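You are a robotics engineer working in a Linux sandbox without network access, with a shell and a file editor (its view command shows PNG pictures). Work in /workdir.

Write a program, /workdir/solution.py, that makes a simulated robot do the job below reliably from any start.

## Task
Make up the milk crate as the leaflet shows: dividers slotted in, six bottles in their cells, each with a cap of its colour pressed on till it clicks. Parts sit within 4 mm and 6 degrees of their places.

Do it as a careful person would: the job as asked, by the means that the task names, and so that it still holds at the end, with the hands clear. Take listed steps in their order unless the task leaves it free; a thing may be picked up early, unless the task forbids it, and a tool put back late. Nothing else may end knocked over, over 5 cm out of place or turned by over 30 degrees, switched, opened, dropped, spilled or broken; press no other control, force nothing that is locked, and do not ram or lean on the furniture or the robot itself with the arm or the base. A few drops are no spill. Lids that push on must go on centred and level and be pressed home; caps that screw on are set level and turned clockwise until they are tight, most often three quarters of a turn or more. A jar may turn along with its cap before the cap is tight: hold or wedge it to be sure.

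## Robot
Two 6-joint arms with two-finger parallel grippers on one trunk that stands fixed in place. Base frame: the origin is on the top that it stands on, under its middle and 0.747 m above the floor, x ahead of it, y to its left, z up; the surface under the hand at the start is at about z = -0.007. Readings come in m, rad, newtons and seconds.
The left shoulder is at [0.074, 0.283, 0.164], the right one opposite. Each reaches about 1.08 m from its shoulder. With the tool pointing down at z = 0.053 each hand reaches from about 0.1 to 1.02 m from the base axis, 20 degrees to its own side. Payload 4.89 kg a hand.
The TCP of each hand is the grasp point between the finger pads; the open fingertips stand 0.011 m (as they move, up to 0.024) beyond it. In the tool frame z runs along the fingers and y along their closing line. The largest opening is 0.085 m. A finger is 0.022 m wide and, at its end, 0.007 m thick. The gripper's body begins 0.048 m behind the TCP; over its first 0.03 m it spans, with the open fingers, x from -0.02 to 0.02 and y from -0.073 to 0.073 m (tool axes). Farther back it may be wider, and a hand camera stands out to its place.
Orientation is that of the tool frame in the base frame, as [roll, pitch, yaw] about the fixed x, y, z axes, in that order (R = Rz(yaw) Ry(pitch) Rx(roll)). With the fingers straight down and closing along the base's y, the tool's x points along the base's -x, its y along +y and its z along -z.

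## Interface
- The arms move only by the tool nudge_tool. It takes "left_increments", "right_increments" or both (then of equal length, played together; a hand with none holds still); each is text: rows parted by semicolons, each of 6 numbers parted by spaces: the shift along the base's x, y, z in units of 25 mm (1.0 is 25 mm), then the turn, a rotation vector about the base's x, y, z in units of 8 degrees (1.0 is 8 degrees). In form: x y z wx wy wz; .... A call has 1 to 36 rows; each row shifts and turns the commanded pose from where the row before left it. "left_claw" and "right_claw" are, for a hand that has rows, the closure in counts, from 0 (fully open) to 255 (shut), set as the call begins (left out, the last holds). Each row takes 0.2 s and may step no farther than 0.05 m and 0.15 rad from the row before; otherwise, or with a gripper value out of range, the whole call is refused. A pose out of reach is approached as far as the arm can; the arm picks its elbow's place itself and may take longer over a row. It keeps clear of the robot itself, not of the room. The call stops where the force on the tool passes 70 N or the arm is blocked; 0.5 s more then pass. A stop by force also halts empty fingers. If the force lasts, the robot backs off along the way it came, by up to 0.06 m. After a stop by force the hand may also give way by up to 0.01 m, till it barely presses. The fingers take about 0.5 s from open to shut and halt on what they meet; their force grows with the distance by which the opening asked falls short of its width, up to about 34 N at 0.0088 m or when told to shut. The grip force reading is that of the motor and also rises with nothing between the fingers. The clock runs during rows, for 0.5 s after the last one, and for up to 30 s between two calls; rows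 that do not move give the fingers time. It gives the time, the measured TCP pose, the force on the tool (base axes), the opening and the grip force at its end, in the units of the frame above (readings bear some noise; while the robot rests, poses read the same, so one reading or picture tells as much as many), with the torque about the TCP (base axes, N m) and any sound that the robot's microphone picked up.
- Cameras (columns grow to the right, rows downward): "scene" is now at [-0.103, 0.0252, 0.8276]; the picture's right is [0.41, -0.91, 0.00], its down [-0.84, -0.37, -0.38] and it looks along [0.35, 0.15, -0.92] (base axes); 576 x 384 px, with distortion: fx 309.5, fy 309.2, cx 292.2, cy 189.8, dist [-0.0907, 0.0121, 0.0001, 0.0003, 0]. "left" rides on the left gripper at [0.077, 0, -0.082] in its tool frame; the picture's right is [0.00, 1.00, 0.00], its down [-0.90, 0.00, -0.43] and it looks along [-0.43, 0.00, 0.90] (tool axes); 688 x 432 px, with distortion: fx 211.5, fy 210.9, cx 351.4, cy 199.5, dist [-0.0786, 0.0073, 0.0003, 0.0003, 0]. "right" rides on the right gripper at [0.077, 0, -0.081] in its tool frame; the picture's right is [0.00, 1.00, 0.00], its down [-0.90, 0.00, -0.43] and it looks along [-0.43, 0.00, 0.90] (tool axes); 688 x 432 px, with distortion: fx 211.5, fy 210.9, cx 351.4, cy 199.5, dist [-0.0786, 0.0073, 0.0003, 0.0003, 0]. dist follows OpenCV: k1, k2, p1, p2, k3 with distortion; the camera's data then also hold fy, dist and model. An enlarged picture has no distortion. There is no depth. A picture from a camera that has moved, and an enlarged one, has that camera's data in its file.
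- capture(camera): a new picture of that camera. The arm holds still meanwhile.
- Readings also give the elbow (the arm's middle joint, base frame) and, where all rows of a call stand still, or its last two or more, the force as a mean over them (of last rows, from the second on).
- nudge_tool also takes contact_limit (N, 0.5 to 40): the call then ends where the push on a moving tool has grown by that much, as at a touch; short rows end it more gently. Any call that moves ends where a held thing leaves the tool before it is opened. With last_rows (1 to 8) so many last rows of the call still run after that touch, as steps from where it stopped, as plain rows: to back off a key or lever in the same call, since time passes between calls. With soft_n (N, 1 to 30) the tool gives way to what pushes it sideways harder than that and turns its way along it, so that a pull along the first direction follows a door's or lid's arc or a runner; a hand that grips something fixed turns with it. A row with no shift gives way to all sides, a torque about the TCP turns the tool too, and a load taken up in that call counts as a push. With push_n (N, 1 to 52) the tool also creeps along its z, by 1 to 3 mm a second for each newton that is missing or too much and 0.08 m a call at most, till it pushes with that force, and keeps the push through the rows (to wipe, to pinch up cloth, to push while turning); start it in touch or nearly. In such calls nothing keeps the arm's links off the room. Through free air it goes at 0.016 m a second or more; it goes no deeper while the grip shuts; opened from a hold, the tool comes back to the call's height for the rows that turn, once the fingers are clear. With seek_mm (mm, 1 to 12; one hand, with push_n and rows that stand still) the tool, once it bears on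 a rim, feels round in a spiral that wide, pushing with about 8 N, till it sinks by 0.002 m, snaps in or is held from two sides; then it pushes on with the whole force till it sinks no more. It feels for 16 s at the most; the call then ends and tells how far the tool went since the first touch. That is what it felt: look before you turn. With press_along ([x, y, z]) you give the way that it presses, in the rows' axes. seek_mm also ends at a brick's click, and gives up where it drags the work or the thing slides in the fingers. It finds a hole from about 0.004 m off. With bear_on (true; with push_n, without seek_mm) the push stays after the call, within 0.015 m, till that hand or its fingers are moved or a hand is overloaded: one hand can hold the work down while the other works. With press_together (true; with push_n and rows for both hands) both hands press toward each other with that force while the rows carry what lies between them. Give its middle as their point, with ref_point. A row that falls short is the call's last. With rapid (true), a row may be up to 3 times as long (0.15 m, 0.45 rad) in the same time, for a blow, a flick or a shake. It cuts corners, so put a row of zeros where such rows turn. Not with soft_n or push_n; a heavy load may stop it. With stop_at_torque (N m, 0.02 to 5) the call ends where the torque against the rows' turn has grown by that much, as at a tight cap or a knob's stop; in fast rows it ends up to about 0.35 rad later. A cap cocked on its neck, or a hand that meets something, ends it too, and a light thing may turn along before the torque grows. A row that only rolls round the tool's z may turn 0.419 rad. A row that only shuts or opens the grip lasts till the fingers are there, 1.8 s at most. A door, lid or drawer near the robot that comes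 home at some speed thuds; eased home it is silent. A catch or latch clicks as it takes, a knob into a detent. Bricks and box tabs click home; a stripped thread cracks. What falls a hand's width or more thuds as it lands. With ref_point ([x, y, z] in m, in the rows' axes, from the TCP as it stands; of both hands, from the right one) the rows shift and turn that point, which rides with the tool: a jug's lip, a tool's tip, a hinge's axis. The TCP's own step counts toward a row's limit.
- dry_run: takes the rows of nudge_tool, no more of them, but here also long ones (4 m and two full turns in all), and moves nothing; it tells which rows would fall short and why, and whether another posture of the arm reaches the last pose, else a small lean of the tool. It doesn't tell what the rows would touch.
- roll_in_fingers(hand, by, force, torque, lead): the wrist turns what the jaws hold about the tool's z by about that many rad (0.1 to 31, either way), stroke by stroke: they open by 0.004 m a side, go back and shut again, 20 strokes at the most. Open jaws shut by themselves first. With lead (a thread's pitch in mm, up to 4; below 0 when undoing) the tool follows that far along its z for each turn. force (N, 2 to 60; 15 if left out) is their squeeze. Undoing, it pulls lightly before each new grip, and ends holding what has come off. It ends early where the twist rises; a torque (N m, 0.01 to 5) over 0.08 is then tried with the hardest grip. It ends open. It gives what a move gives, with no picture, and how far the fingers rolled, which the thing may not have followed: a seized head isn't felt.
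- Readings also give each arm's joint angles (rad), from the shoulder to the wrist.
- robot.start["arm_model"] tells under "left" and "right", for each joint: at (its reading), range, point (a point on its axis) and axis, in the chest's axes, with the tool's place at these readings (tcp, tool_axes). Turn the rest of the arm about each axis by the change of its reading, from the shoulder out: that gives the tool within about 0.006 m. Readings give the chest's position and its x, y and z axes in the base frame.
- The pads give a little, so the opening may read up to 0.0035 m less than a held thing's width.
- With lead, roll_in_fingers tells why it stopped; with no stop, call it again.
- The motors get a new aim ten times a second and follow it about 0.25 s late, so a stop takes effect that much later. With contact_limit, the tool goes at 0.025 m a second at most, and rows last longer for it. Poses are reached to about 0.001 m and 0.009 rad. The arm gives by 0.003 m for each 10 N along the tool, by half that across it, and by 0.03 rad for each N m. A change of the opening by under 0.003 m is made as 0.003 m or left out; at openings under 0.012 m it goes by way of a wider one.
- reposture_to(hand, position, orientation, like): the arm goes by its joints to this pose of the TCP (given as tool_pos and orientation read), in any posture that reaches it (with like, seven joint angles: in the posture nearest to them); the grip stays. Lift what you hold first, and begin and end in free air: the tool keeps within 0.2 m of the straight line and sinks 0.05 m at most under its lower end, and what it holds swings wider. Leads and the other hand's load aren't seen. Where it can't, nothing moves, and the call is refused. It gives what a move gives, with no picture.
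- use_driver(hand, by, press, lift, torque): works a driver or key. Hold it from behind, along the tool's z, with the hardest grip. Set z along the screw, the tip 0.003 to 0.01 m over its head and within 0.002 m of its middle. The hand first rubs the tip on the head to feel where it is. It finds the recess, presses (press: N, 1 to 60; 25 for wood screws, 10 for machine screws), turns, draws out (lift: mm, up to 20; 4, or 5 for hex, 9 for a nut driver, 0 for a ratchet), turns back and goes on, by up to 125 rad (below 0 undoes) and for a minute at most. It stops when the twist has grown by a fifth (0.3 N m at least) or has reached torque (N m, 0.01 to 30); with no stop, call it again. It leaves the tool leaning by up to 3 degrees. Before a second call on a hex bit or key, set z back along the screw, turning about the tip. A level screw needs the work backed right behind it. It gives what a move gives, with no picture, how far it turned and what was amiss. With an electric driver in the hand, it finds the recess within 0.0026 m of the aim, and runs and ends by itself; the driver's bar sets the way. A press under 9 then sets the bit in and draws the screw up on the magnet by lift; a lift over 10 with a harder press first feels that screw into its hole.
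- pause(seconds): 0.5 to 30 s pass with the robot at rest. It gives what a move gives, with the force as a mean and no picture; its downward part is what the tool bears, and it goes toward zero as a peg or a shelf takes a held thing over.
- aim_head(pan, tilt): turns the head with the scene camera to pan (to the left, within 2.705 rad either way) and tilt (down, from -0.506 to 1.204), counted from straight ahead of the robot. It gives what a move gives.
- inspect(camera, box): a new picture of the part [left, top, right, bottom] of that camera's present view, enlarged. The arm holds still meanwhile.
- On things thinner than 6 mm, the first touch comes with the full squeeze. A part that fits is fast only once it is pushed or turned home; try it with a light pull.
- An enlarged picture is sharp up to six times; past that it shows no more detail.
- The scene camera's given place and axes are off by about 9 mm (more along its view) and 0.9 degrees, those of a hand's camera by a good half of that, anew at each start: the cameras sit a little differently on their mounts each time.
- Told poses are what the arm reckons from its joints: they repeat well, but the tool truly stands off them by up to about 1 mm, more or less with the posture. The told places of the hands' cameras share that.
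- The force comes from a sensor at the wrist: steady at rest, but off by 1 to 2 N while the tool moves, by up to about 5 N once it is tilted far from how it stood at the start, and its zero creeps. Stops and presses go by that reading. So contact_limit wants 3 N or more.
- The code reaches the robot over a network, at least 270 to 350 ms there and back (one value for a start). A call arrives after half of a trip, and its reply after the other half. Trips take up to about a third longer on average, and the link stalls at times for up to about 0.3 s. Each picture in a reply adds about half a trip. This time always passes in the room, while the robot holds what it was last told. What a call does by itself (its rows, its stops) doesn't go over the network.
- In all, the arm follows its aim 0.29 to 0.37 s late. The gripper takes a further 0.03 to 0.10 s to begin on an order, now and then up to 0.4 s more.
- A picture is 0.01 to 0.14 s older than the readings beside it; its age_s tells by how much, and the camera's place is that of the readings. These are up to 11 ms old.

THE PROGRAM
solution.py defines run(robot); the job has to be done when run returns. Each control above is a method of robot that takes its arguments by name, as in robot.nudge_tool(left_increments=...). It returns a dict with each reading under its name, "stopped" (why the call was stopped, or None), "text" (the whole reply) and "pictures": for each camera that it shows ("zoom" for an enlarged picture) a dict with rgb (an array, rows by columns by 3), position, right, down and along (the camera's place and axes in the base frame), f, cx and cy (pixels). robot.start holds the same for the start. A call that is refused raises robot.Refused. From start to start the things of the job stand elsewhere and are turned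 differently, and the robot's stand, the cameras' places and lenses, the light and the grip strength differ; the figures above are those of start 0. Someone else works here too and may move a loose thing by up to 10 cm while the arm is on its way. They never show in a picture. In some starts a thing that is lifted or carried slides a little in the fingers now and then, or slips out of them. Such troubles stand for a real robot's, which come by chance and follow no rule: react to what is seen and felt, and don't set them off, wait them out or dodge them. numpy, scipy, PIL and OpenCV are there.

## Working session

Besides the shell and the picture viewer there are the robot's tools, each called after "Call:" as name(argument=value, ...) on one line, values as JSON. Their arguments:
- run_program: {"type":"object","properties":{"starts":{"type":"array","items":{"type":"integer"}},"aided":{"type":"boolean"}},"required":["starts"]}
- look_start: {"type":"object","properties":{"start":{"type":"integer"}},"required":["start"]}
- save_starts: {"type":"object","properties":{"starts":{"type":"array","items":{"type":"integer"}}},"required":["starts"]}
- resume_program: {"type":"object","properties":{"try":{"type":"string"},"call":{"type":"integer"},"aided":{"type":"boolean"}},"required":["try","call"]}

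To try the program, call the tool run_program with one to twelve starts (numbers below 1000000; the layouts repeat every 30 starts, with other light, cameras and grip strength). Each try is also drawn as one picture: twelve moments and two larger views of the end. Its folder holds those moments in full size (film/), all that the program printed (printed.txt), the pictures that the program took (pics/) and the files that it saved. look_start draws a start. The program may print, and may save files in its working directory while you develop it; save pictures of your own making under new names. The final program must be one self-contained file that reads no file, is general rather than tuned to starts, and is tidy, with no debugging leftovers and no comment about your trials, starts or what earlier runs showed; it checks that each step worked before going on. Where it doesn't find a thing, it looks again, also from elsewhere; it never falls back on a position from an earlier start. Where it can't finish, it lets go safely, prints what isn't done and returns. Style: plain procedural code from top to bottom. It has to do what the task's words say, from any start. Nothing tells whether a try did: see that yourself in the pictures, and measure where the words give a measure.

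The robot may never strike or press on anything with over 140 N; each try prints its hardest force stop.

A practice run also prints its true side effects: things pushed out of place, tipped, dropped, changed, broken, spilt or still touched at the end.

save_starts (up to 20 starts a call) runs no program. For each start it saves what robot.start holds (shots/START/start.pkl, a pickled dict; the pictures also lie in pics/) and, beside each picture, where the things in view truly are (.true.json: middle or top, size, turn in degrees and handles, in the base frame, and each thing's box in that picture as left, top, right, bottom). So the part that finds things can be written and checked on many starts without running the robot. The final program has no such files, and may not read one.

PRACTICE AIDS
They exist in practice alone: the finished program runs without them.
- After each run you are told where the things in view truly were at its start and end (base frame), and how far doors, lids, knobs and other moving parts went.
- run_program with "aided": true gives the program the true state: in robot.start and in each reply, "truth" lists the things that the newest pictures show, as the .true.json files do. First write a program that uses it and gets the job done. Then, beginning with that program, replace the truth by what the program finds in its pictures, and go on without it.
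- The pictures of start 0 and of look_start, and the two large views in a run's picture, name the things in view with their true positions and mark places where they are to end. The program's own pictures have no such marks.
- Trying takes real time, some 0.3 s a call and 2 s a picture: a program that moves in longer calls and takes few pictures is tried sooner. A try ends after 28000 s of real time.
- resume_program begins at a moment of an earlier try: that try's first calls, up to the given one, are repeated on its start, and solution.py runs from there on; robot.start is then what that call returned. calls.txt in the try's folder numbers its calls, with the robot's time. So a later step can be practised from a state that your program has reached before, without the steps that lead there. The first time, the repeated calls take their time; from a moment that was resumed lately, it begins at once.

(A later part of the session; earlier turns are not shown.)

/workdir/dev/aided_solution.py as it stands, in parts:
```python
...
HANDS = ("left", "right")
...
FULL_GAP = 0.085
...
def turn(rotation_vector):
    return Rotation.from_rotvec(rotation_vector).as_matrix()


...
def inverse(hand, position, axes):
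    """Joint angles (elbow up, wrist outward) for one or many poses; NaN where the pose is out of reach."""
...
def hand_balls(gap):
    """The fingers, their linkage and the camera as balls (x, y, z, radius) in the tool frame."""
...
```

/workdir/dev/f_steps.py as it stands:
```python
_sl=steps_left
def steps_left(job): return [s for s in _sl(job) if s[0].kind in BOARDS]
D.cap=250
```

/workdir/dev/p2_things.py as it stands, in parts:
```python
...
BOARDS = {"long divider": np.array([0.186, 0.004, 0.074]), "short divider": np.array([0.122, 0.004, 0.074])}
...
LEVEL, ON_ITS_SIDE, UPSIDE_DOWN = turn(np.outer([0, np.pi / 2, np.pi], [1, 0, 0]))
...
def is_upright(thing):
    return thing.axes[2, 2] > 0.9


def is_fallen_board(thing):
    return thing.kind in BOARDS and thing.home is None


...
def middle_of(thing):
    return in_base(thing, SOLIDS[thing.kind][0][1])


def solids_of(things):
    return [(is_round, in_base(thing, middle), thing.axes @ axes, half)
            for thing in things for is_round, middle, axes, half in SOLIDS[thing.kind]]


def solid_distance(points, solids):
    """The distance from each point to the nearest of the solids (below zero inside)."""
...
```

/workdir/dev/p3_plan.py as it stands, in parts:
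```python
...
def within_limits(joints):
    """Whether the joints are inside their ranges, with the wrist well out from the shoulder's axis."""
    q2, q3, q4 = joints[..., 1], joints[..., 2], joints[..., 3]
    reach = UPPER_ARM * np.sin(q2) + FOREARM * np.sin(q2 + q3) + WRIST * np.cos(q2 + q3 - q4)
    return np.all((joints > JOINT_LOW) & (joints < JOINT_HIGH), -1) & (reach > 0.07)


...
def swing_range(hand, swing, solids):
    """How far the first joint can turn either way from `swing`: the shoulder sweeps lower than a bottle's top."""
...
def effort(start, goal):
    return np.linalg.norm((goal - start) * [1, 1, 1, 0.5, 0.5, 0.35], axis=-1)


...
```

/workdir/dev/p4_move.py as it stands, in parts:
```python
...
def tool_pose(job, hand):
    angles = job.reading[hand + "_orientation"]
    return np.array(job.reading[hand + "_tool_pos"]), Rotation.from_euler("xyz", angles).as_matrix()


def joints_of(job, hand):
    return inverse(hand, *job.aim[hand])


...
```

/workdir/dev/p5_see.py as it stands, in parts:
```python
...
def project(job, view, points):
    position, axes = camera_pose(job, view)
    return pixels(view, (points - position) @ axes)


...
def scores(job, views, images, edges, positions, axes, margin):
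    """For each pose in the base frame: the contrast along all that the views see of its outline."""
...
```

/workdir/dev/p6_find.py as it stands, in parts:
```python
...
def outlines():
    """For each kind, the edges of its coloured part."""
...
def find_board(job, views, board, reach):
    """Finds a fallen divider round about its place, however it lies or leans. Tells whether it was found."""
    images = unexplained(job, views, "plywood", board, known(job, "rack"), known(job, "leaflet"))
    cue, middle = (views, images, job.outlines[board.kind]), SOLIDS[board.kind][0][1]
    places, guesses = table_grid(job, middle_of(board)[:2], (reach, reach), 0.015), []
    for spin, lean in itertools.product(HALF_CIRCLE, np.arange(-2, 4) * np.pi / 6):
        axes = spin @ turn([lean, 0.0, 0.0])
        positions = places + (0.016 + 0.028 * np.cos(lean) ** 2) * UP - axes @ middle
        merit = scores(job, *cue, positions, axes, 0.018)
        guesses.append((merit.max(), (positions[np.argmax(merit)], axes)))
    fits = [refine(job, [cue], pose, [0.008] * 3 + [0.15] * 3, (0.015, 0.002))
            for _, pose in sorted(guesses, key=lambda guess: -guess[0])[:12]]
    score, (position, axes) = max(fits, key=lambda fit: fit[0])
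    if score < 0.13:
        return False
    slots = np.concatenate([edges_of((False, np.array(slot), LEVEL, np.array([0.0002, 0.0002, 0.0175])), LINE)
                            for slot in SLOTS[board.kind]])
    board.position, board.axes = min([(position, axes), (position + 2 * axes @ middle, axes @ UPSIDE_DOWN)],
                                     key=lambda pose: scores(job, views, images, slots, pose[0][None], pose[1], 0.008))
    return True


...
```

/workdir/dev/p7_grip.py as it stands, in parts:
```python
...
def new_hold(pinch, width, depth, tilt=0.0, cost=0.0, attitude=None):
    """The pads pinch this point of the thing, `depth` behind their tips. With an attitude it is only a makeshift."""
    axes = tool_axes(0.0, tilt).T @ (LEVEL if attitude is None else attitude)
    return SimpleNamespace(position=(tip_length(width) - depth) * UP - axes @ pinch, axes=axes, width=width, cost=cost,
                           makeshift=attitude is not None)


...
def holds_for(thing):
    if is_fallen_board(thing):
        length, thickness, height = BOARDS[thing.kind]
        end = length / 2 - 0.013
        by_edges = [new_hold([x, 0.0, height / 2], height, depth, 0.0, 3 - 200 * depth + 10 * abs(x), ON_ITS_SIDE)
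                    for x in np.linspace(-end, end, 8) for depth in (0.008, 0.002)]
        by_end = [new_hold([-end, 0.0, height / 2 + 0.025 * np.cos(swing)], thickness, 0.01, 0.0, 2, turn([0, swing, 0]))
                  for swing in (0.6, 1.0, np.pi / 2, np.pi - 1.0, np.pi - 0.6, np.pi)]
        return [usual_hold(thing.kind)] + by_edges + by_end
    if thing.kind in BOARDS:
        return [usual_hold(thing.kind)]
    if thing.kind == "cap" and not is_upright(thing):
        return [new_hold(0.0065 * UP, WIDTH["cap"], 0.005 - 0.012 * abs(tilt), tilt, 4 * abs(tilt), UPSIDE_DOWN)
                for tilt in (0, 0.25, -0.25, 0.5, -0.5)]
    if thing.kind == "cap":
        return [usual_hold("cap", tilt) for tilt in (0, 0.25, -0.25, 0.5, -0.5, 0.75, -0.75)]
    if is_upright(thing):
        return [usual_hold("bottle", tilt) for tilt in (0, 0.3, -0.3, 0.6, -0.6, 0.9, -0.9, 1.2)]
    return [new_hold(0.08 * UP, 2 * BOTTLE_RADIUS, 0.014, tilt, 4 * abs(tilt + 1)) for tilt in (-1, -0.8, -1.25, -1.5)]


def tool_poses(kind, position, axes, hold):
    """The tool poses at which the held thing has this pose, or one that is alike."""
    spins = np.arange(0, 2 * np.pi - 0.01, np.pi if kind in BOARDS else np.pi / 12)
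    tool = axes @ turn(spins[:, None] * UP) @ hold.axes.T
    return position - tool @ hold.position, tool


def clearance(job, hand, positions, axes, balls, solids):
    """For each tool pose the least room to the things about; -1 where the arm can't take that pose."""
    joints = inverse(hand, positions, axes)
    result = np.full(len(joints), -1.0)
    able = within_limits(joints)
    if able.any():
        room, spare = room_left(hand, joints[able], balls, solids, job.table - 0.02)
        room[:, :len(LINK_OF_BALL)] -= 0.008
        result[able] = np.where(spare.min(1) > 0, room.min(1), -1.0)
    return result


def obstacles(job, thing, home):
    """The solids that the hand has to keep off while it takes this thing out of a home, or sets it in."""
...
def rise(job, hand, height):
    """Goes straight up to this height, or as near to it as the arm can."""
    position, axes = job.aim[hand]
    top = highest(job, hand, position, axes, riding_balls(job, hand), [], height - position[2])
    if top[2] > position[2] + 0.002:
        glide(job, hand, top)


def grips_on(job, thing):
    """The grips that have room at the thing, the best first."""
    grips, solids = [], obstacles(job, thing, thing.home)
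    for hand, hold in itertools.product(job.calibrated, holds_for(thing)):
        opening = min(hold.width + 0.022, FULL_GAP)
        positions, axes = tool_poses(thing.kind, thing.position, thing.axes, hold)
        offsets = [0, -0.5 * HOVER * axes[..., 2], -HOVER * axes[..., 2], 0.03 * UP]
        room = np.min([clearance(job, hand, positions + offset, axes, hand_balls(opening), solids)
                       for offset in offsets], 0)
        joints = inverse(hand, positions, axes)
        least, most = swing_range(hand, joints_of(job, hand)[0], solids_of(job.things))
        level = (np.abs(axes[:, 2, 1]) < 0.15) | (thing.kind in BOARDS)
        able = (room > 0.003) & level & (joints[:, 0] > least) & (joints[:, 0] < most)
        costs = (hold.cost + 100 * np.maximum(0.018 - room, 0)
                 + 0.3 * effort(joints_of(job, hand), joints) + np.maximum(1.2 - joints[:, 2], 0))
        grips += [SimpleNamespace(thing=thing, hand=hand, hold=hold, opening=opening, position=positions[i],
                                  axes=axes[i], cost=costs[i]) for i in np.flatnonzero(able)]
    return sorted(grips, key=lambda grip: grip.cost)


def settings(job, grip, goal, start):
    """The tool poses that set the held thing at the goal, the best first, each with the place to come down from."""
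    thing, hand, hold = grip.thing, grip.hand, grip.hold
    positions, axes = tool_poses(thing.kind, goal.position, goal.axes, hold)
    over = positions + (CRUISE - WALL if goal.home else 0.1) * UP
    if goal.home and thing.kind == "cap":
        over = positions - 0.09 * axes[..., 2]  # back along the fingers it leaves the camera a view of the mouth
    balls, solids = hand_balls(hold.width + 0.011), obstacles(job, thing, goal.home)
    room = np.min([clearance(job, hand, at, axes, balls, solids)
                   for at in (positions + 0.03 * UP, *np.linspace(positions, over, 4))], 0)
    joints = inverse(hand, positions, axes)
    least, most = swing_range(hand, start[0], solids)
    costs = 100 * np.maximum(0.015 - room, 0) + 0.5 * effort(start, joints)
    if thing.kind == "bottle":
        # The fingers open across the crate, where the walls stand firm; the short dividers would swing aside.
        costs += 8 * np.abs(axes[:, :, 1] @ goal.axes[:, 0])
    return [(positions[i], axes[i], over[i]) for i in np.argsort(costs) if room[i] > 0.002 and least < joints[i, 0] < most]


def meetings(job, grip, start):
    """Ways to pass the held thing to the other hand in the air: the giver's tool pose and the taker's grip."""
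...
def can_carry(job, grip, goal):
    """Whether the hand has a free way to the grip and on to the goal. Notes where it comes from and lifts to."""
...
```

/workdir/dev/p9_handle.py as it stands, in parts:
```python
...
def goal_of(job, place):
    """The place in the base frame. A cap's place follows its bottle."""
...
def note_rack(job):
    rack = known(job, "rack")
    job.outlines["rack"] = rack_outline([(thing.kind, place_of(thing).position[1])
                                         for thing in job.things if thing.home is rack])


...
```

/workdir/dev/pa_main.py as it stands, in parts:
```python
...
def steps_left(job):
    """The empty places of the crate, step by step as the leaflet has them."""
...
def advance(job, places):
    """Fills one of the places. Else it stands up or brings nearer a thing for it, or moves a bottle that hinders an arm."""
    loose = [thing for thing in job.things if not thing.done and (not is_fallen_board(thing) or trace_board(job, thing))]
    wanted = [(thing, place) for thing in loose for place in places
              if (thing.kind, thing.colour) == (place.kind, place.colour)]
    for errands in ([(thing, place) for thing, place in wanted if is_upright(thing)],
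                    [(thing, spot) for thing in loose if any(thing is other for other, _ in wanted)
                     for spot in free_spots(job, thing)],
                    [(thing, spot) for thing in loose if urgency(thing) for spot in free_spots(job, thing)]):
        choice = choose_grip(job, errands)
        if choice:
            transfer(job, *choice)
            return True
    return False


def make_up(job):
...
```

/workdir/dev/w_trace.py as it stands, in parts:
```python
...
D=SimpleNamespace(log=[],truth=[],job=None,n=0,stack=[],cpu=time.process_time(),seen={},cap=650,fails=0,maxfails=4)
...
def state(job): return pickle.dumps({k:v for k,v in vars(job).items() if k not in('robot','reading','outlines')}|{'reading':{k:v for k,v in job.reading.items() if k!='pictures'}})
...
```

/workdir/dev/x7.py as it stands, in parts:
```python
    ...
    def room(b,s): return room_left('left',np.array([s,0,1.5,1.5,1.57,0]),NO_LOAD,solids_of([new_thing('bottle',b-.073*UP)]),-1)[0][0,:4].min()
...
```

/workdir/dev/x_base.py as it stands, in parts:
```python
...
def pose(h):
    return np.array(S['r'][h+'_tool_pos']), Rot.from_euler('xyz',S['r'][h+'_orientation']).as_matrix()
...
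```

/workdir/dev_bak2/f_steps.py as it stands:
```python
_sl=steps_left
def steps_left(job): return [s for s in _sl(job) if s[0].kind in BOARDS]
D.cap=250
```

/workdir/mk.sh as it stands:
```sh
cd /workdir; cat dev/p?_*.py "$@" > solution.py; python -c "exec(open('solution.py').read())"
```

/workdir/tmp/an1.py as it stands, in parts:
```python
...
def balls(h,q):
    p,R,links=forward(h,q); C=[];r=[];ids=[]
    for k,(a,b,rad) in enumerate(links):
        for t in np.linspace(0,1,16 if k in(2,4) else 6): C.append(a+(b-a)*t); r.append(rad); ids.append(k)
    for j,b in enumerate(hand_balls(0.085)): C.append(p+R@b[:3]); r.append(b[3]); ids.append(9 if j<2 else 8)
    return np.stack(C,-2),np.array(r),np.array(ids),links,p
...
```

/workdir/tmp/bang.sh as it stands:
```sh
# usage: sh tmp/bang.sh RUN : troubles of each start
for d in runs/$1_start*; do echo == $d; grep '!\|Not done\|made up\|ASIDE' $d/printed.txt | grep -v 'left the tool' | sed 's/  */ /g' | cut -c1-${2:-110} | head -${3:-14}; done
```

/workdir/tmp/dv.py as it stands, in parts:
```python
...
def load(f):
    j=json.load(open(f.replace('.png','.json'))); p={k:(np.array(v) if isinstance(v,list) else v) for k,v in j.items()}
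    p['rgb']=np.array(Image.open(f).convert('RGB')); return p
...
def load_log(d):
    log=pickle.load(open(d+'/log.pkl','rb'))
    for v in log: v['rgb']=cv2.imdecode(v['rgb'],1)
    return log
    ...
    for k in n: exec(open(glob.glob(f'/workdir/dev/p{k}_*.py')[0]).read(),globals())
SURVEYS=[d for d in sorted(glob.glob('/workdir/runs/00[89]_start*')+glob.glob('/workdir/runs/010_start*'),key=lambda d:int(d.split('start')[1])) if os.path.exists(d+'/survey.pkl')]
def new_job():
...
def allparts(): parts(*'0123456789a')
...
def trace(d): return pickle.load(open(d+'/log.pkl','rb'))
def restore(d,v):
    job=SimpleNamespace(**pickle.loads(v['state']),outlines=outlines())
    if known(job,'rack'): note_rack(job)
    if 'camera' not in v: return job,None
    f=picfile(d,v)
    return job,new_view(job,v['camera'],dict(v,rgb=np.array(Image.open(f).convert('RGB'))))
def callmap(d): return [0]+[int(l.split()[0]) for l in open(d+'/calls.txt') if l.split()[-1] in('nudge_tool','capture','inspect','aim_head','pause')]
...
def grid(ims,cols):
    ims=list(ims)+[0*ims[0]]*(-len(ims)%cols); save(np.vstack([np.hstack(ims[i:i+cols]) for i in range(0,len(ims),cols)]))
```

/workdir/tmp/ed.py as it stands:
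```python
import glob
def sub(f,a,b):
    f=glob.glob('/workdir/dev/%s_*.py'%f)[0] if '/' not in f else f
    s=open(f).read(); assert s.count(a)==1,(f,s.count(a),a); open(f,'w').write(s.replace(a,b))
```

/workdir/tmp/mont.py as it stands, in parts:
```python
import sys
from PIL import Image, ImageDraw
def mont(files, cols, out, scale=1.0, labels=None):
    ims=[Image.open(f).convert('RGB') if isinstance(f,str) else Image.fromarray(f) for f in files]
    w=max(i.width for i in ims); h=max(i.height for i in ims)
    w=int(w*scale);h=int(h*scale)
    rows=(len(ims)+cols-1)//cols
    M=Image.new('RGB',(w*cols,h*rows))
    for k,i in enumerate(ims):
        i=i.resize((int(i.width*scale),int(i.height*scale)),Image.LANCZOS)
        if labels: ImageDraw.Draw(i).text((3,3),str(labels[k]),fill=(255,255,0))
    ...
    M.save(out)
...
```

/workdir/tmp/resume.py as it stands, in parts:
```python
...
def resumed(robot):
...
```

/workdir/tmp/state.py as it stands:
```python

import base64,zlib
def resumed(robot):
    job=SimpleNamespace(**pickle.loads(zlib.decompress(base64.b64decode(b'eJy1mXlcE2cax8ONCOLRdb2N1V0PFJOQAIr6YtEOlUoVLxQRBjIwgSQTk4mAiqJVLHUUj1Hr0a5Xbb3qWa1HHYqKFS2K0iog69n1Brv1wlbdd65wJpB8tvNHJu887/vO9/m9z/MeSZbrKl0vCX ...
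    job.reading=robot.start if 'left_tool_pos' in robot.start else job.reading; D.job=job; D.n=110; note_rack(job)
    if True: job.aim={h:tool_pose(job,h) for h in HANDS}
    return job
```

```bash
cd /workdir; sh tmp/bang.sh 030 120 16
```

```text
== runs/030_start182
 149.1 #72 !DROP short divider
 150.2 #74 !HEARD thud
 154.7 #76 !FAILED put [0.0853, 0.0]
 154.7 #76 !FAILED put [0.0853, 0.0]
 154.7 #76 !LETGO
 157.6 #78 !SEARCH []
 179.3 #92 !MOVED red cap [ 0.315 -0.352 0.008] [ 0.257 -0.33 0.008] err 0.2 -3.5 2.1
 196.0 #102 !BOARD True 5 [ 0.323 -0.361 0.003] 92 err -0.7 -0.5 1.5 yaw 69.5 tilt 90
 275.9 #139 !BOARD True 5 [ 0.323 -0.362 0.002] 91 err -0.6 -0.8 1.4 yaw 86.6 tilt 90
 275.9 #139 --- blue bottle right cost 0.0 [-0.059 0.249 0.001] -> [0.34 0.3 0.001] ASIDE cpu 56
 296.5 #142 !MOVED rack [ 0.485 -0.303 0.013] [ 0.438 -0.321 0.013] ?
 396.2 #192 !BOARD True 5 [ 0.324 -0.362 0.002] 91 err -0.4 -0.7 1.3 yaw 85.7 tilt 90
 396.2 #192 !FAILED advance [0.0853, 0.0853]
 396.2 #192 !SEARCH []
 429.2 #206 !MOVED rack [ 0.438 -0.321 0.012] [ 0.489 -0.304 0.012] ?
 453.6 #216 !BOARD True 5 [ 0.324 -0.362 0.002] 91 err -0.2 -0.7 1.4 yaw 88.2 tilt 90
== runs/030_start188
 138.6 #63 !DROP long divider
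 139.8 #65 !HEARD thud
 144.7 #67 !FAILED put [0.0851, 0.0]
 144.7 #67 !FAILED put [0.0851, 0.0]
 144.7 #67 !LETGO
 147.8 #69 !SEARCH []
 189.1 #93 !BOARD True 5 [ 0.504 -0.224 0.045] 180 err 0.7 0.8 -0.1 yaw 41.7
 189.1 #93 --- red bottle right cost 0.0 [0.163 0.31 0.001] -> [0.38 0.3 0.001] ASIDE cpu 51
 220.1 #103 !FAILED put [0.0851, 0.0]
 220.1 #103 !FAILED put [0.0851, 0.0]
 220.1 #103 !FAILED put [0.0851, 0.0]
 220.1 #103 !FAILED put [0.0851, 0.0]
 220.1 #103 !LETGO
 223.4 #105 !SEARCH ['bottle']
 262.7 #125 !BOARD True 6 [ 0.504 -0.224 0.045] 179 err 0.7 0.9 -0.2 yaw 41.8
 262.7 #125 --- red bottle right cost 0.0 [0.165 0.306 0.001] -> [0.38 0.3 0.001] ASIDE cpu 64
== runs/030_start193
 125.4 #63 !DROP long divider
 130.9 #67 !FAILED put [0.0852, 0.0]
 130.9 #67 !FAILED put [0.0852, 0.0]
 130.9 #67 !LETGO
 133.7 #69 !SEARCH []
 171.0 #93 !BOARD True 5 [ 0.497 -0.202 0.023] 89 err -1.1 -0.4 0.1 yaw -67.5 tilt 90
 171.0 #93 --- green bottle right cost 1.2 [ 0.196 0.311 -0.002] -> [ 0.32 0.3 -0.002] ASIDE cpu 60
 196.4 #96 !measure close_in green bottle 0.21 by 0.0 err -2.2 1.6 -0.4
 196.4 #96 !SEARCH ['bottle']
 221.2 #110 !FAILED take [0.0852, 0.0852]
 244.3 #123 !BOARD True 6 [ 0.497 -0.202 0.023] 90 err -1.3 -0.4 0.1 yaw -70.7 tilt 90
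 244.3 #123 --- green bottle right cost 0.0 [ 0.197 0.311 -0.002] -> [ 0.32 0.3 -0.002] ASIDE cpu 73
 319.8 #156 !BOARD True 6 [ 0.497 -0.202 0.023] 90 err -1.4 -0.4 0.2 yaw -71.4 tilt 90
 319.8 #156 --- blue bottle left cost 0.0 [-0.009 0.189 -0.002] -> [ 0.14 0.04 -0.002] ASIDE cpu 83
 388.9 #188 !BOARD True 6 [ 0.497 -0.203 0.023] 90 err -1.1 -0.5 0.1 yaw -71.0 tilt 90
 388.9 #188 !FAILED advance [0.0467, 0.0852]
== runs/030_start194
 192.9 #92 !DROP short divider
 194.1 #94 !HEARD thud
 198.9 #96 !FAILED put [0.0853, 0.0]
 198.9 #96 !FAILED put [0.0853, 0.0]
 198.9 #96 !LETGO
 202.1 #98 !SEARCH []
 249.2 #125 !BOARD True 6 [ 0.312 -0.118 0.01 ] 115 err -1.2 -0.3 0.3 yaw 64.0 tilt 114
 266.2 #129 !MOVED red bottle [0.417 0.272 0.046] [0.386 0.231 0.046] err -31.3 -41.8 0.7
 281.6 #136 !MOVED red bottle [0.386 0.231 0.046] [0.416 0.272 0.046] err -0.8 -0.9 0.7
 339.2 #164 !BOARD True 6 [ 0.312 -0.119 0.01 ] 114 err -1.2 -0.7 0.2 yaw 63.9 tilt 114
 339.2 #164 --- blue bottle right cost 0.0 [ 0.157 0.276 -0.006] -> [ 0.16 0. -0.006] ASIDE cpu 65
 419.1 #197 !BOARD True 6 [ 0.312 -0.119 0.01 ] 114 err -1.2 -0.7 0.0 yaw 63.8 tilt 114
 419.1 #197 --- green bottle right cost 0.0 [ 0.244 0.354 -0.006] -> [ 0.14 -0.12 -0.006] ASIDE cpu 77
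 495.3 #229 !BOARD True 6 [ 0.312 -0.119 0.01 ] 114 err -1.1 -0.7 0.2 yaw 63.7 tilt 114
 495.3 #229 !FAILED advance [0.0853, 0.0853]
 495.3 #229 !SEARCH []
== runs/030_start196
 182.6 #89 !DROP short divider
 188.4 #93 !FAILED put [0.0853, 0.0]
 188.4 #93 !FAILED put [0.0853, 0.0]
 188.4 #93 !LETGO
 191.4 #95 !SEARCH []
 238.8 #121 !BOARD True 6 [ 0.348 -0.341 0.048] 162 err -1.9 -2.0 6.5 yaw 13.7 tilt 15
 270.3 #130 !FAILED pinch [0.0853, 0.0265]
 271.9 #131 !SEARCH []
 293.1 #145 !FAILED take [0.0853, 0.0853]
 318.3 #156 !BOARD True 5 [ 0.343 -0.339 0.042] 6 err -4.0 0.3 -0.7 yaw 2.0 tilt 4
 356.0 #167 !BOARD False 5 [ 0.343 -0.38 -0.002] 90 err 5.5 -36.1 -44.9 yaw 0.0
 356.0 #167 !BOARD False 5 [ 0.343 -0.38 -0.002] 90 err 5.5 -36.1 -44.9 yaw 0.0
 399.8 #173 !FAILED pinch [0.0853, 0.026]
 401.4 #174 !SEARCH []
 423.1 #188 !FAILED take [0.0853, 0.0853]
 445.7 #198 !BOARD True 5 [ 0.341 -0.344 0.043] 7 err 5.0 -1.0 0.2 yaw 0.7
== runs/030_start197
 182.2 #89 !DROP short divider
 188.2 #93 !FAILED put [0.0853, 0.0]
 188.2 #93 !FAILED put [0.0853, 0.0]
 188.2 #93 !LETGO
 191.2 #95 !SEARCH []
 241.1 #122 !BOARD True 6 [ 0.403 -0.215 0.043] 3 err -0.6 1.2 0.6 yaw 0.2 tilt 4
 329.7 #162 !BOARD True 6 [ 0.403 -0.215 0.042] 4 err 0.5 -0.2 0.2 yaw 0.5 tilt 4
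The crate is made up.
== runs/030_start199
 128.2 #63 !DROP long divider
 133.8 #67 !FAILED put [0.0851, 0.0]
 133.8 #67 !FAILED put [0.0851, 0.0]
 133.8 #67 !LETGO
 136.6 #69 !SEARCH []
 184.4 #96 !BOARD True 6 [ 0.388 -0.229 0.048] 39 err -0.5 0.4 0.6 yaw -0.3 tilt 40
 184.4 #96 --- red bottle right cost 0.0 [ 0.21 0.39 -0.003] -> [ 0.48 0.22 -0.003] ASIDE cpu 48
 267.3 #130 !BOARD True 6 [ 0.387 -0.229 0.047] 39 err -0.7 0.1 0.3 yaw -0.3 tilt 40
 267.3 #130 !FAILED advance [0.0851, 0.0851]
 267.3 #130 !SEARCH []
 332.7 #159 !BOARD True 6 [ 0.387 -0.229 0.047] 39 err -0.8 0.1 0.4 yaw -0.4 tilt 40
 332.7 #159 !FAILED advance [0.0851, 0.0851]
 332.7 #159 !SEARCH []
 398.1 #188 !BOARD True 6 [ 0.387 -0.229 0.047] 39 err -0.8 0.1 0.5 yaw -0.4 tilt 40
 398.1 #188 !FAILED advance [0.0851, 0.0851]
 398.1 #188 !SEARCH []
== runs/030_start200
 126.5 #62 !DROP long divider
 127.7 #64 !HEARD thud
 132.2 #66 !FAILED put [0.0851, 0.0]
 132.2 #66 !FAILED put [0.0851, 0.0]
 132.2 #66 !LETGO
 135.2 #68 !SEARCH []
 185.0 #95 !BOARD True 6 [ 0.398 -0.232 0.034] 176 err 0.5 -0.1 -0.6 yaw -1.7 tilt 4
 185.0 #95 --- blue bottle right cost 0.0 [ 0.265 0.326 -0.01 ] -> [ 0.36 0.26 -0.01] ASIDE cpu 50
 269.6 #129 !BOARD True 6 [ 0.399 -0.232 0.034] 176 err 0.5 -0.1 -0.7 yaw -1.6 tilt 4
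 269.6 #129 --- green bottle right cost 0.0 [ 0.142 0.198 -0.01 ] -> [ 0.46 0.02 -0.01] ASIDE cpu 60
 354.6 #163 !BOARD True 6 [ 0.398 -0.232 0.034] 176 err 0.5 -0.4 -0.8 yaw -1.6 tilt 4
 354.6 #163 !FAILED advance [0.0851, 0.0851]
 354.6 #163 !SEARCH []
 422.3 #192 !BOARD True 6 [ 0.398 -0.232 0.034] 176 err 0.3 -0.4 -0.8 yaw -1.7 tilt 4
 422.3 #192 !FAILED advance [0.0851, 0.0851]
 422.3 #192 !SEARCH []
```

```bash
cd /workdir && cat > tmp/b1.py <<'EOF'
import sys; sys.path.insert(0,'tmp')
import dv; dv.allparts(); from dv import *
ims=[]
for s in map(int,sys.argv[2:]):
    d='runs/%s_start%d'%(sys.argv[1],s)
    V=[v for v in trace(d) if 'camera' in v and 'trace_board' in v['stack']][:5]
    for v in (V[0],V[2]):
        job,view=restore(d,v); b=[t for t in job.things if is_fallen_board(t)][0]
        c=project(job,view,np.r_[middle_of(b)[:2],0.03][None])[0].astype(int)
        im=cv2.copyMakeBorder(view.rgb,200,200,200,200,0)[c[1]+200-100:c[1]+200+100,c[0]+200-130:c[0]+200+130]
        ims.append(cv2.putText(cv2.resize(im,None,fx=1.5,fy=1.5),str(s),(5,20),0,.7,(255,255,0),2))
grid(ims,4)
EOF
python tmp/b1.py 030 182 193 194 196 199 200; grep -l 'LETGO' runs/02[3-8]*/printed.txt
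```

```text
runs/023_start153/printed.txt
runs/023_start155/printed.txt
runs/023_start156/printed.txt
runs/028_start182/printed.txt
```

View /workdir/tmp/m1.png

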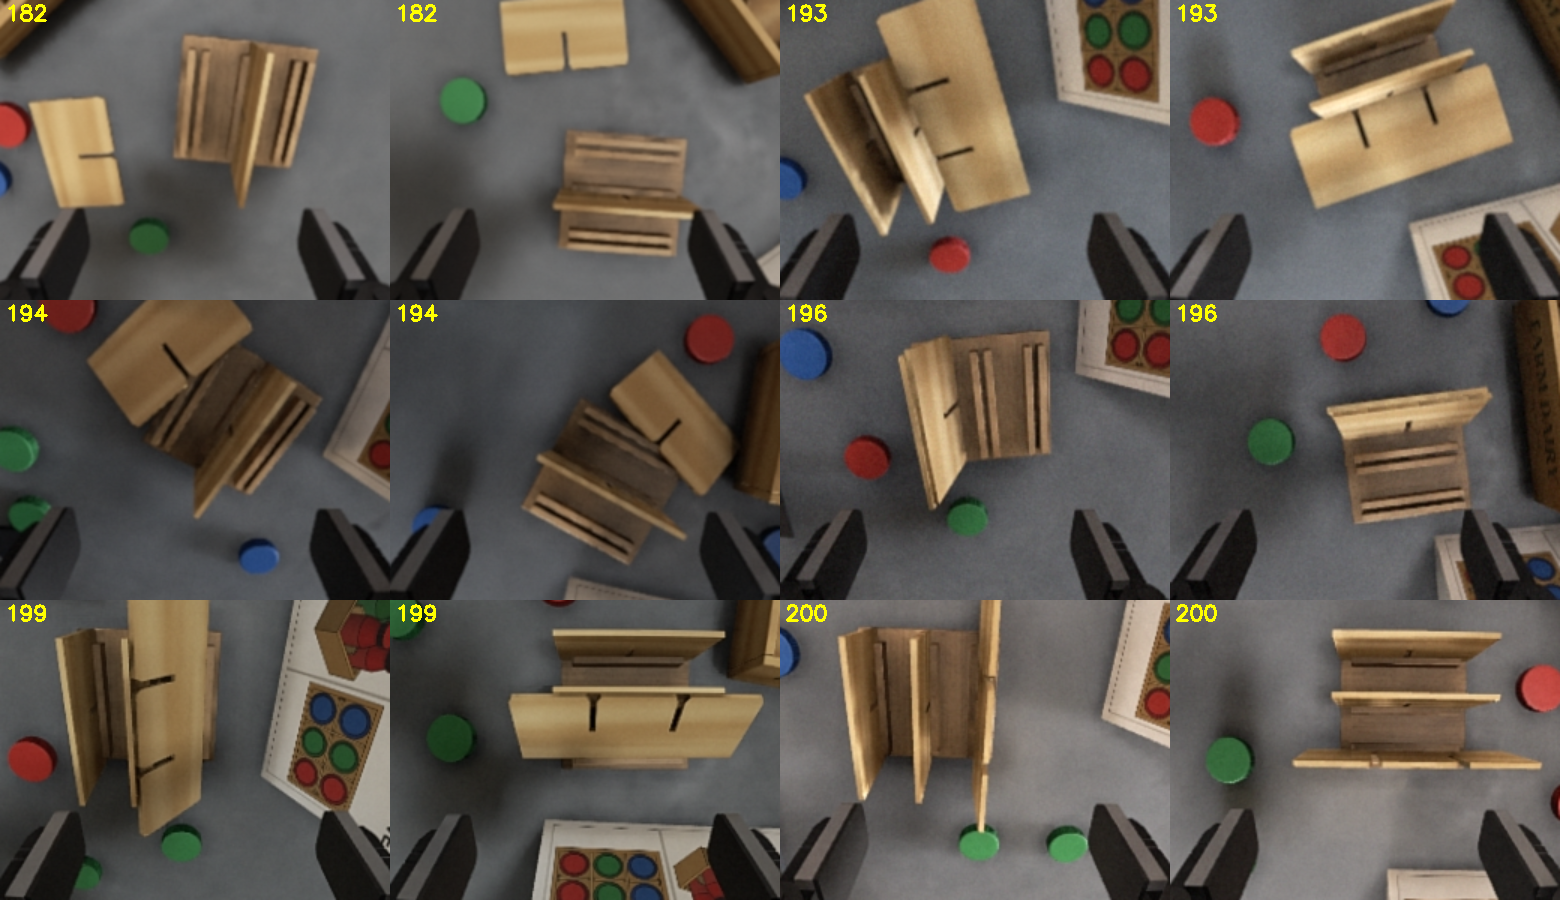

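```bash
cd /workdir && cat > tmp/b2.py <<'EOF'
import sys,time; sys.path.insert(0,'tmp')
import dv; dv.allparts(); from dv import *
def last_state(run,s):
    d='runs/%s_start%d'%(run,s)
    V=[v for v in trace(d) if 'camera' in v and 'trace_board' in v['stack']]
    job,view=restore(d,V[-1]); return job,[t for t in job.things if is_fallen_board(t)][0]
if __name__=='__main__':
  for s in map(int,sys.argv[2:]):
    job,b=last_state(sys.argv[1],s)
    G=grips_on(job,b); print(s,job.calibrated,len(G),middle_of(b),[np.round(swing_range(h,joints_of(job,h)[0],solids_of(job.things)),1) for h in HANDS])
    for g in G[:6]:
        ok=can_carry(job,g,goal_of(job,steps_left(job)[0][0]))
        print('  ',g.hand,g.hold.makeshift,g.hold.width,g.hold.position,'%.1f'%g.cost,g.axes[:,2],ok,g.hold.makeshift and len(meetings(job,g,inverse(g.hand,g.lifted,g.axes))))
EOF
python tmp/b2.py 030 182 193 194 199 200
```

```text
182 ['right', 'left'] 8 [ 0.3237 -0.3617  0.0021] [array([-6.4,  5.6]), array([-6.2,  5.8])]
   right True 0.074 [-0.0069 -0.037   0.0132] 4.2 [ 0.0191  0.008  -0.9998] False 0
   right True 0.074 [-0.0206 -0.037   0.0132] 4.4 [ 0.0191  0.008  -0.9998] False 0
   right True 0.074 [-0.0343 -0.037   0.0132] 4.5 [ 0.0191  0.008  -0.9998] True 34
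   left True 0.074 [-0.0069 -0.037   0.0132] 4.6 [ 0.0191  0.008  -0.9998] False 0
   right True 0.074 [-0.048  -0.037   0.0132] 4.7 [ 0.0191  0.008  -0.9998] True 34
   left True 0.074 [-0.0206 -0.037   0.0132] 4.8 [ 0.0191  0.008  -0.9998] False 0
193 ['left', 'right'] 8 [ 0.4967 -0.2023  0.0232] [array([-6.4,  5.6]), array([-5.8,  6.1])]
   right True 0.074 [-0.08   -0.037   0.0072] 3.5 [-0.0048  0.0028 -1.    ] True 193
   right True 0.074 [ 0.08   -0.037   0.0072] 3.6 [-0.0048  0.0028 -1.    ] True 196
   left True 0.074 [ 0.08   -0.037   0.0072] 3.9 [-0.0048  0.0028 -1.    ] True 159
   left True 0.074 [-0.08   -0.037   0.0072] 4.2 [-0.0048  0.0028 -1.    ] True 146
   right True 0.074 [-0.08   -0.037   0.0132] 4.7 [-0.0048  0.0028 -1.    ] True 191
   right True 0.074 [ 0.08   -0.037   0.0132] 4.9 [-0.0048  0.0028 -1.    ] True 195
194 ['left', 'right'] 0 [ 0.3116 -0.1186  0.0103] [array([-6.4,  5.6]), array([-5.6,  6.4])]
199 ['left', 'right'] 0 [ 0.3872 -0.2289  0.0475] [array([-5.2,  6.8]), array([-6.7,  5.3])]
200 ['left', 'right'] 8 [ 0.3983 -0.2324  0.0342] [array([-5.2,  6.8]), array([-6.7,  5.3])]
   left True 0.004 [-0.08    0.      0.0029] 2.3 [-0.0678  0.0063 -0.9977] True 73
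   right True 0.004 [-0.0753  0.      0.0466] 2.3 [-0.0487  0.5698 -0.8204] True 73
   right True 0.004 [-0.08    0.      0.0029] 2.3 [-0.0678  0.0063 -0.9977] True 74
   right True 0.004 [-0.063   0.      0.0695] 2.5 [-0.0259  0.8448 -0.5345] True 72
   right True 0.004 [-0.08    0.      0.0029] 2.5 [-0.0678  0.0063 -0.9977] True 74
   left True 0.004 [-0.08    0.      0.0029] 2.7 [-0.0678  0.0063 -0.9977] True 73
```

```bash
cd /workdir && cat > tmp/b3.py <<'EOF'
import sys,time; sys.path.insert(0,'tmp')
from b2 import *
job,b=last_state(sys.argv[1],int(sys.argv[2]))
print(b.axes,b.position,[(t.kind,t.position) for t in job.things if t.colour=='wood'])
for hold in holds_for(b):
    P,A=tool_poses(b.kind,b.position,b.axes,hold); balls=hand_balls(min(hold.width+.022,FULL_GAP))
    out=[]
    for p,a in zip(P,A):
        pts=p+balls[:,:3]@a.T
        r=[(np.min(solid_distance(pts,solids_of([t]))-balls[:,3]),t.kind,np.argmin(solid_distance(pts,solids_of([t]))-balls[:,3])) for t in job.things if t is not b]+[(np.min(pts[:,2]-balls[:,3])-job.table,'table',np.argmin(pts[:,2]-balls[:,3]))]
        m=min(r); out.append('%s %.1f %s %d'%(a[:,2].round(1),m[0]*1000,m[1],m[2]))
    print(hold.width,hold.position,out,[clearance(job,h,P,A,balls,obstacles(job,b,None)).round(3) for h in HANDS])
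EOF
python tmp/b3.py 030 199 | grep -v '^0.074'
```

```text
[[ 0.0097 -0.7742 -0.6328]
 [ 0.9999  0.0048  0.0095]
 [-0.0043 -0.6329  0.7742]] [ 0.4106 -0.2292  0.0188] [('crate', array([ 0.2833, -0.0181, -0.0029])), ('rack', array([ 0.365 , -0.2276, -0.0029])), ('short divider', array([ 0.365 , -0.2276,  0.0051])), ('short divider', array([ 0.32  , -0.2273,  0.0051])), ('long divider', array([ 0.4106, -0.2292,  0.0188]))]
0.004 [0.     0.     0.0609] ['[ 0.6 -0.  -0.8] -6.8 short divider 9', '[ 0.6 -0.  -0.8] -6.8 short divider 20'] [array([-0.007, -0.007]), array([-1., -1.])]
0.004 [0.0335 0.     0.1077] ['[ 0.5  0.6 -0.6] 7.0 short divider 8', '[ 0.5 -0.6 -0.6] -10.4 crate 29'] [array([-1.   , -0.028]), array([-1., -1.])]
0.004 [0.0007 0.     0.1095] ['[ 0.4  0.8 -0.4] 7.4 short divider 8', '[ 0.3 -0.8 -0.4] -22.3 crate 30'] [array([-1.   , -0.083]), array([ 0.007, -0.022])]
0.004 [-0.037   0.      0.0949] ['[ 0.  1. -0.] 0.2 table 14', '[-0. -1.  0.] -15.7 crate 35'] [array([-1.   , -0.114]), array([-0.016, -0.031])]
0.004 [-0.063   0.      0.0695] ['[-0.3  0.8  0.4] -49.0 table 14', '[-0.4 -0.8  0.4] -50.3 table 31'] [array([-1., -1.]), array([-0.104, -0.107])]
0.004 [-0.0753  0.      0.0466] ['[-0.5  0.6  0.6] -73.6 table 14', '[-0.5 -0.6  0.6] -74.7 table 31'] [array([-1.   , -0.169]), array([-0.167, -0.169])]
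0.004 [-0.08    0.      0.0029] ['[-0.6  0.   0.8] -86.1 table 14', '[-0.6  0.   0.8] -86.8 table 35'] [array([-1., -1.]), array([-0.206, -0.206])]
```

```bash
cd /workdir && cat > tmp/e5.py <<'EOF'
import sys; sys.path.insert(0,'/workdir/tmp')
from ed import *
sub('pa','for thing, place in wanted if is_upright(thing)],','for thing, place in wanted if is_upright(thing) or thing.kind != "bottle"],')
sub('p6','''    board.position, board.axes = min([(position, axes), (position + 2 * axes @ middle, axes @ UPSIDE_DOWN)],
                                     key=lambda pose: scores(job, views, images, slots, pose[0][None], pose[1], 0.008))
''','''    # The slots tell which edge is its top, unless it still stands.
    positions, axes = np.array([position, position + 2 * axes @ middle]), axes @ [LEVEL, UPSIDE_DOWN]
    way = np.argmax(axes[:, 2, 2] ** 5 - scores(job, views, images, slots, positions, axes, 0.008))
    board.position, board.axes = positions[way], axes[way]
''')
sub('p7','''        end = length / 2 - 0.013
        by_edges = [new_hold([x, 0.0, height / 2], height, depth, 0.0, 3 - 200 * depth + 10 * abs(x), ON_ITS_SIDE)
                    for x in np.linspace(-end, end, 8) for depth in (0.008, 0.002)]
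        by_end = [new_hold([-end, 0.0, height / 2 + 0.025 * np.cos(swing)], thickness, 0.01, 0.0, 2, turn([0, swing, 0]))
                  for swing in (0.6, 1.0, np.pi / 2, np.pi - 1.0, np.pi - 0.6, np.pi)]
''','''        end, lean = length / 2 - 0.01, np.clip(np.arcsin(thing.axes[2, 2]), -0.5, 0.5)
        by_edges = [new_hold([x, 0.0, height / 2], height * np.cos(roll), depth + abs(height / 2 * np.sin(roll)), 0.0,
                             3 - 200 * depth + 10 * abs(x) + abs(roll), turn([np.pi / 2 - roll, 0.0, 0.0]))
                    for x in (-end, -0.03, 0.03, end) for depth in (0.008, 0.002) for roll in (0, lean / 2, lean)]
        by_end = [new_hold([-side * end, 0.0, height / 2 + 0.025 * np.cos(swing)], thickness, 0.01, 0.0, 2,
                           turn([0.0, side * swing, 0.0])) for side in (-1, 1) for swing in np.arange(0, 3, 0.3)]
''')
EOF
python tmp/e5.py; python tmp/b2.py 030 182 193 194 199
cat > dev/x12.py <<'EOF'
# resume: go on with the job from the restored state
def _run(robot):
    job=resumed(robot); D.cap=D.n+D.more
    globals()['survey']=lambda job:None
    globals()['SimpleNamespace0']=SimpleNamespace
    make_up(job)
    for h in HANDS: rise(job,h,.3)
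    print('made up' if not steps_left(job) else 'Not done')
D.more=110; D.maxfails=3
EOF
for s in 182 193 194 199; do grep -A1 'SEARCH' runs/030_start$s/printed.txt | head -3; grep stock runs/030_start$s/printed.txt | tail -n +3| head -2; done
```

```text
182 ['right', 'left'] 12 [ 0.3237 -0.3617  0.0021] [array([-6.4,  5.6]), array([-6.2,  5.8])]
   right True 0.07398556700244384 [-0.03   -0.037   0.0117] 4.5 [-0.0006  0.0061 -1.    ] True 32
   right True 0.07399639166263731 [-0.03   -0.037   0.0124] 4.5 [ 0.0092  0.007  -0.9999] True 32
   right True 0.074 [-0.03   -0.037   0.0132] 4.5 [ 0.0191  0.008  -0.9998] True 33
   right True 0.07398556700244384 [-0.051  -0.037   0.0117] 4.7 [-0.0006  0.0061 -1.    ] True 33
   right True 0.07399639166263731 [-0.051  -0.037   0.0124] 4.7 [ 0.0092  0.007  -0.9999] True 34
   right True 0.074 [-0.051  -0.037   0.0132] 4.7 [ 0.0191  0.008  -0.9998] True 35
193 ['left', 'right'] 24 [ 0.4967 -0.2023  0.0232] [array([-6.4,  5.6]), array([-5.8,  6.1])]
   right True 0.07399949796029463 [-0.083  -0.037   0.0072] 3.3 [-0.0013  0.004  -1.    ] True 191
   right True 0.07399987448996723 [-0.083  -0.037   0.0072] 3.3 [-0.0031  0.0034 -1.    ] True 192
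   right True 0.074 [-0.083  -0.037   0.0072] 3.3 [-0.0048  0.0028 -1.    ] True 192
   right True 0.07399949796029463 [ 0.083  -0.037   0.0072] 3.5 [-0.0013  0.004  -1.    ] True 194
   right True 0.07399987448996723 [ 0.083  -0.037   0.0072] 3.5 [-0.0031  0.0034 -1.    ] True 195
   right True 0.074 [ 0.083  -0.037   0.0072] 3.5 [-0.0048  0.0028 -1.    ] True 195
194 ['left', 'right'] 0 [ 0.3116 -0.1186  0.0103] [array([-6.4,  5.6]), array([-5.6,  6.4])]
199 ['left', 'right'] 19 [ 0.3872 -0.2289  0.0475] [array([-5.2,  6.8]), array([-6.7,  5.3])]
   right True 0.004 [-0.0129  0.      0.109 ] 3.0 [ 0.2384  0.9286 -0.2845] True 108
   right True 0.07169951920658771 [-0.083  -0.0358  0.0079] 3.3 [-0.5936  0.0023 -0.8048] True 188
   right True 0.06494110957988758 [-0.083  -0.0325  0.0099] 3.5 [-0.376  -0.0003 -0.9266] True 199
   right True 0.004 [0.0129 0.     0.109 ] 3.6 [ 0.2384  0.9286 -0.2845] True 140
   right True 0.07169951920658771 [ 0.083  -0.0358  0.0079] 3.7 [-0.5936  0.0023 -0.8048] True 188
   left True 0.004 [0.083  0.     0.0769] 3.7 [ 0.6328 -0.0095 -0.7742] False 0
 157.6 #78    !SEARCH []
 179.3 #92     !MOVED red cap [ 0.315 -0.352  0.008] [ 0.257 -0.33   0.008]  err 0.2 -3.5 2.1
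--
 179.3 #92     stock 7 True [] []
 429.2 #206   stock 7 True [] []
 133.7 #69    !SEARCH []
 155.2 #83     stock 7 True [] []
--
 155.2 #83     stock 7 True [] []
 221.2 #110       stock 7 True [] [('green bottle', [0.197, 0.311, 0.051], '')]
 202.1 #98    !SEARCH []
 227.6 #113     stock 7 True [] []
--
 227.6 #113     stock 7 True [] []
 538.9 #244   stock 7 True [] []
 136.6 #69    !SEARCH []
 157.6 #83     stock 7 True [] []
--
 157.6 #83     stock 7 True [] []
 304.1 #145   stock 7 True [] []
```

```bash
cd /workdir && cat > tmp/resume.py <<'EOF'
# usage: python tmp/resume.py try call [try call ...] -> writes tmp/state.py holding the last logged state at or before each call
import sys,pickle,base64,zlib
sys.path.insert(0,'/workdir/tmp')
from dv import callmap
S=[]
for t,c in zip(sys.argv[1::2],map(int,sys.argv[2::2])):
    d='/workdir/runs/'+t; v=[v for v in pickle.load(open(d+'/log.pkl','rb')) if v['n']<=c][-1]
    S.append((c,v['n']!=c,v['state'])); print(t,'state of call',v['n'],v['stack'],'resume at',callmap(d)[c])
open('/workdir/tmp/state.py','w').write('''
import base64,zlib
def resumed(robot):
    S=[(c,late,pickle.loads(s)) for c,late,s in pickle.loads(zlib.decompress(base64.b64decode(%r)))]
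    c,late,s=min(S,key=lambda s:abs(s[2]['reading']['t']-robot.start['t'])/100+sum(np.abs(np.subtract(s[2]['reading'][h+'_tool_pos'],robot.start[h+'_tool_pos'])).sum() for h in HANDS if h+'_tool_pos' in robot.start))
    job=SimpleNamespace(**s,outlines=outlines(),robot=robot)
    job.reading=robot.start if 'left_tool_pos' in robot.start else job.reading; D.job=job; D.n=c; note_rack(job)
    if late: job.aim={h:tool_pose(job,h) for h in HANDS}
    return job
'''%base64.b64encode(zlib.compress(pickle.dumps(S))))
EOF
python tmp/resume.py 030_start182 92 030_start193 83 030_start199 83; sh mk.sh dev/w_trace.py dev/f_steps.py tmp/state.py dev/x12.py
```

```text
030_start182 state of call 92 ['advance', 'transfer', 'search'] resume at 92
030_start193 state of call 83 ['advance', 'transfer', 'search'] resume at 83
030_start199 state of call 83 ['advance', 'transfer', 'search'] resume at 83
```

Call:
resume_program(try="030_start193", call=83, aided=true)

```text
start 193: the program ran to its end; ended at 407 s after 111 calls; force stops 0; side effects: none; picture: runs/031_start193/film.png
truly, at the start (base frame, m): milk crate middle [0.368, -0.003, 0.03], turned 28.0 degrees; long divider middle [0.503, -0.199, 0.042], turned -72.0 degrees; short divider middle [0.418, -0.227, 0.042], turned -72.0 degrees; short divider middle [0.461, -0.213, 0.042], turned -72.0 degrees; whole milk bottle middle [-0.007, 0.189, 0.07], turned -155.0 degrees; whole milk bottle middle [0.184, -0.072, 0.07], turned -98.0 degrees; semi-skimmed milk bottle middle [0.198, 0.31, 0.07], turned 115.0 degrees; semi-skimmed milk bottle middle [0.457, 0.316, 0.07], turned 30.0 degrees; skimmed milk bottle middle [0.258, 0.186, 0.07], turned 155.0 degrees; skimmed milk bottle middle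 [0.362, 0.169, 0.07], turned -28.0 degrees; blue bottle cap middle [0.079, -0.222, 0.004], turned 69.0 degrees; blue bottle cap middle [0.313, -0.28, 0.004], turned -55.0 degrees; green bottle cap middle [0.237, -0.212, 0.004], turned 74.0 degrees; red bottle cap middle [0.187, 0.121, 0.004], turned 163.0 degrees; red bottle cap middle [0.482, -0.379, 0.004], turned -18.0 degrees; leaflet middle [0.627, 0.034, 0.13], turned -76.0 degrees
truly, at the end (base frame, m): milk crate middle [0.368, -0.003, 0.03], turned 28.0 degrees; long divider middle [0.498, -0.2, 0.023], turned -73.0 degrees; short divider middle [0.417, -0.227, 0.042], turned -72.0 degrees; short divider middle [0.458, -0.214, 0.042], turned -72.0 degrees; whole milk bottle middle [-0.007, 0.189, 0.07], turned -155.0 degrees; whole milk bottle middle [0.184, -0.072, 0.07], turned -98.0 degrees; semi-skimmed milk bottle middle [0.198, 0.31, 0.07], turned 115.0 degrees; semi-skimmed milk bottle middle [0.457, 0.316, 0.07], turned 30.0 degrees; skimmed milk bottle middle [0.258, 0.186, 0.07], turned 155.0 degrees; skimmed milk bottle middle [0.362, 0.169, 0.07], turned -28.0 degrees; blue bottle cap middle [0.079, -0.222, 0.004], turned 69.0 degrees; blue bottle cap middle [0.313, -0.28, 0.004], turned -55.0 degrees; green bottle cap middle [0.237, -0.212, 0.004], turned 74.0 degrees; red bottle cap middle [0.187, 0.121, 0.004], turned 163.0 degrees; red bottle cap middle [0.482, -0.379, 0.004], turned -18.0 degrees; divider rack middle [0.46, -0.213, 0.009], turned -72.0 degrees
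```

```bash
cd /workdir && cat > tmp/pr.sh <<'EOF'
# usage: sh tmp/pr.sh TRY [from] [n]
grep -v '^$' runs/$1*/printed.txt | sed 's/  */ /g' | cut -c1-${4:-150} | tail -n +${2:-1} | head -${3:-60}
EOF
sh tmp/pr.sh 031
```

```text
 170.2 #93 !BOARD True 5 [ 0.497 -0.202 0.023] 89 err -1.3 -0.5 0.2 yaw -67.8 tilt 90
 170.2 #93 --- long divider right cost 2.3 !MAKESHIFT 0.074 [ 0.532 -0.191 0.022] -> [0. 0. 0.008] cpu 8
 205.1 #105 !FAILED hand_over [0.0852, 0.074]
 222.5 #113 touch lower 0.4
 249.3 #128 !BOARD True 6 [ 0.497 -0.202 0.023] 90 err -1.0 -0.7 -0.1 yaw -72.8 tilt 90
 249.3 #128 --- long divider right cost 2.2 !MAKESHIFT 0.074 [ 0.532 -0.19 0.023] -> [0. 0. 0.008] cpu 19
 287.0 #140 !FAILED hand_over [0.0852, 0.074]
 304.4 #148 touch lower -0.1
 331.4 #163 !BOARD True 6 [ 0.497 -0.202 0.023] 90 err -1.1 -0.8 -0.0 yaw -72.2 tilt 90
 331.4 #163 --- long divider right cost 2.2 !MAKESHIFT 0.074 [ 0.532 -0.191 0.023] -> [0. 0. 0.008] cpu 29
 369.0 #175 !FAILED hand_over [0.0852, 0.074]
 386.3 #183 touch lower 0.1
 406.3 #194 !CAPPED
 406.3 #194 end cpu 30
```

```bash
cd /workdir && cat > tmp/e6.py <<'EOF'
import sys; sys.path.insert(0,'/workdir/tmp')
from ed import *
sub('p7','''    able = within_limits(joints)
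    if able.any():''','''    least, most = swing_range(hand, joints_of(job, hand)[0], solids)
    able = within_limits(joints) & (joints[:, 0] > least) & (joints[:, 0] < most)
    if able.any():''')
sub('p7','''        least, most = swing_range(hand, joints_of(job, hand)[0], solids_of(job.things))
        level = (np.abs(axes[:, 2, 1]) < 0.15) | (thing.kind in BOARDS)
        able = (room > 0.003) & level & (joints[:, 0] > least) & (joints[:, 0] < most)
''','''        able = (room > 0.003) & ((np.abs(axes[:, 2, 1]) < 0.15) | (thing.kind in BOARDS))
''')
sub('p7','''    joints = inverse(hand, positions, axes)
    least, most = swing_range(hand, start[0], solids)
    costs = 100 * np.maximum(0.015 - room, 0) + 0.5 * effort(start, joints)
''','''    costs = 100 * np.maximum(0.015 - room, 0) + 0.5 * effort(start, inverse(hand, positions, axes))
''')
sub('p7',''' if room[i] > 0.002 and least < joints[i, 0] < most]''',''' if room[i] > 0.002]''')
EOF
python tmp/e6.py; sh mk.sh dev/w_trace.py dev/f_steps.py tmp/state.py dev/x12.py
```

```text
(no output)
```

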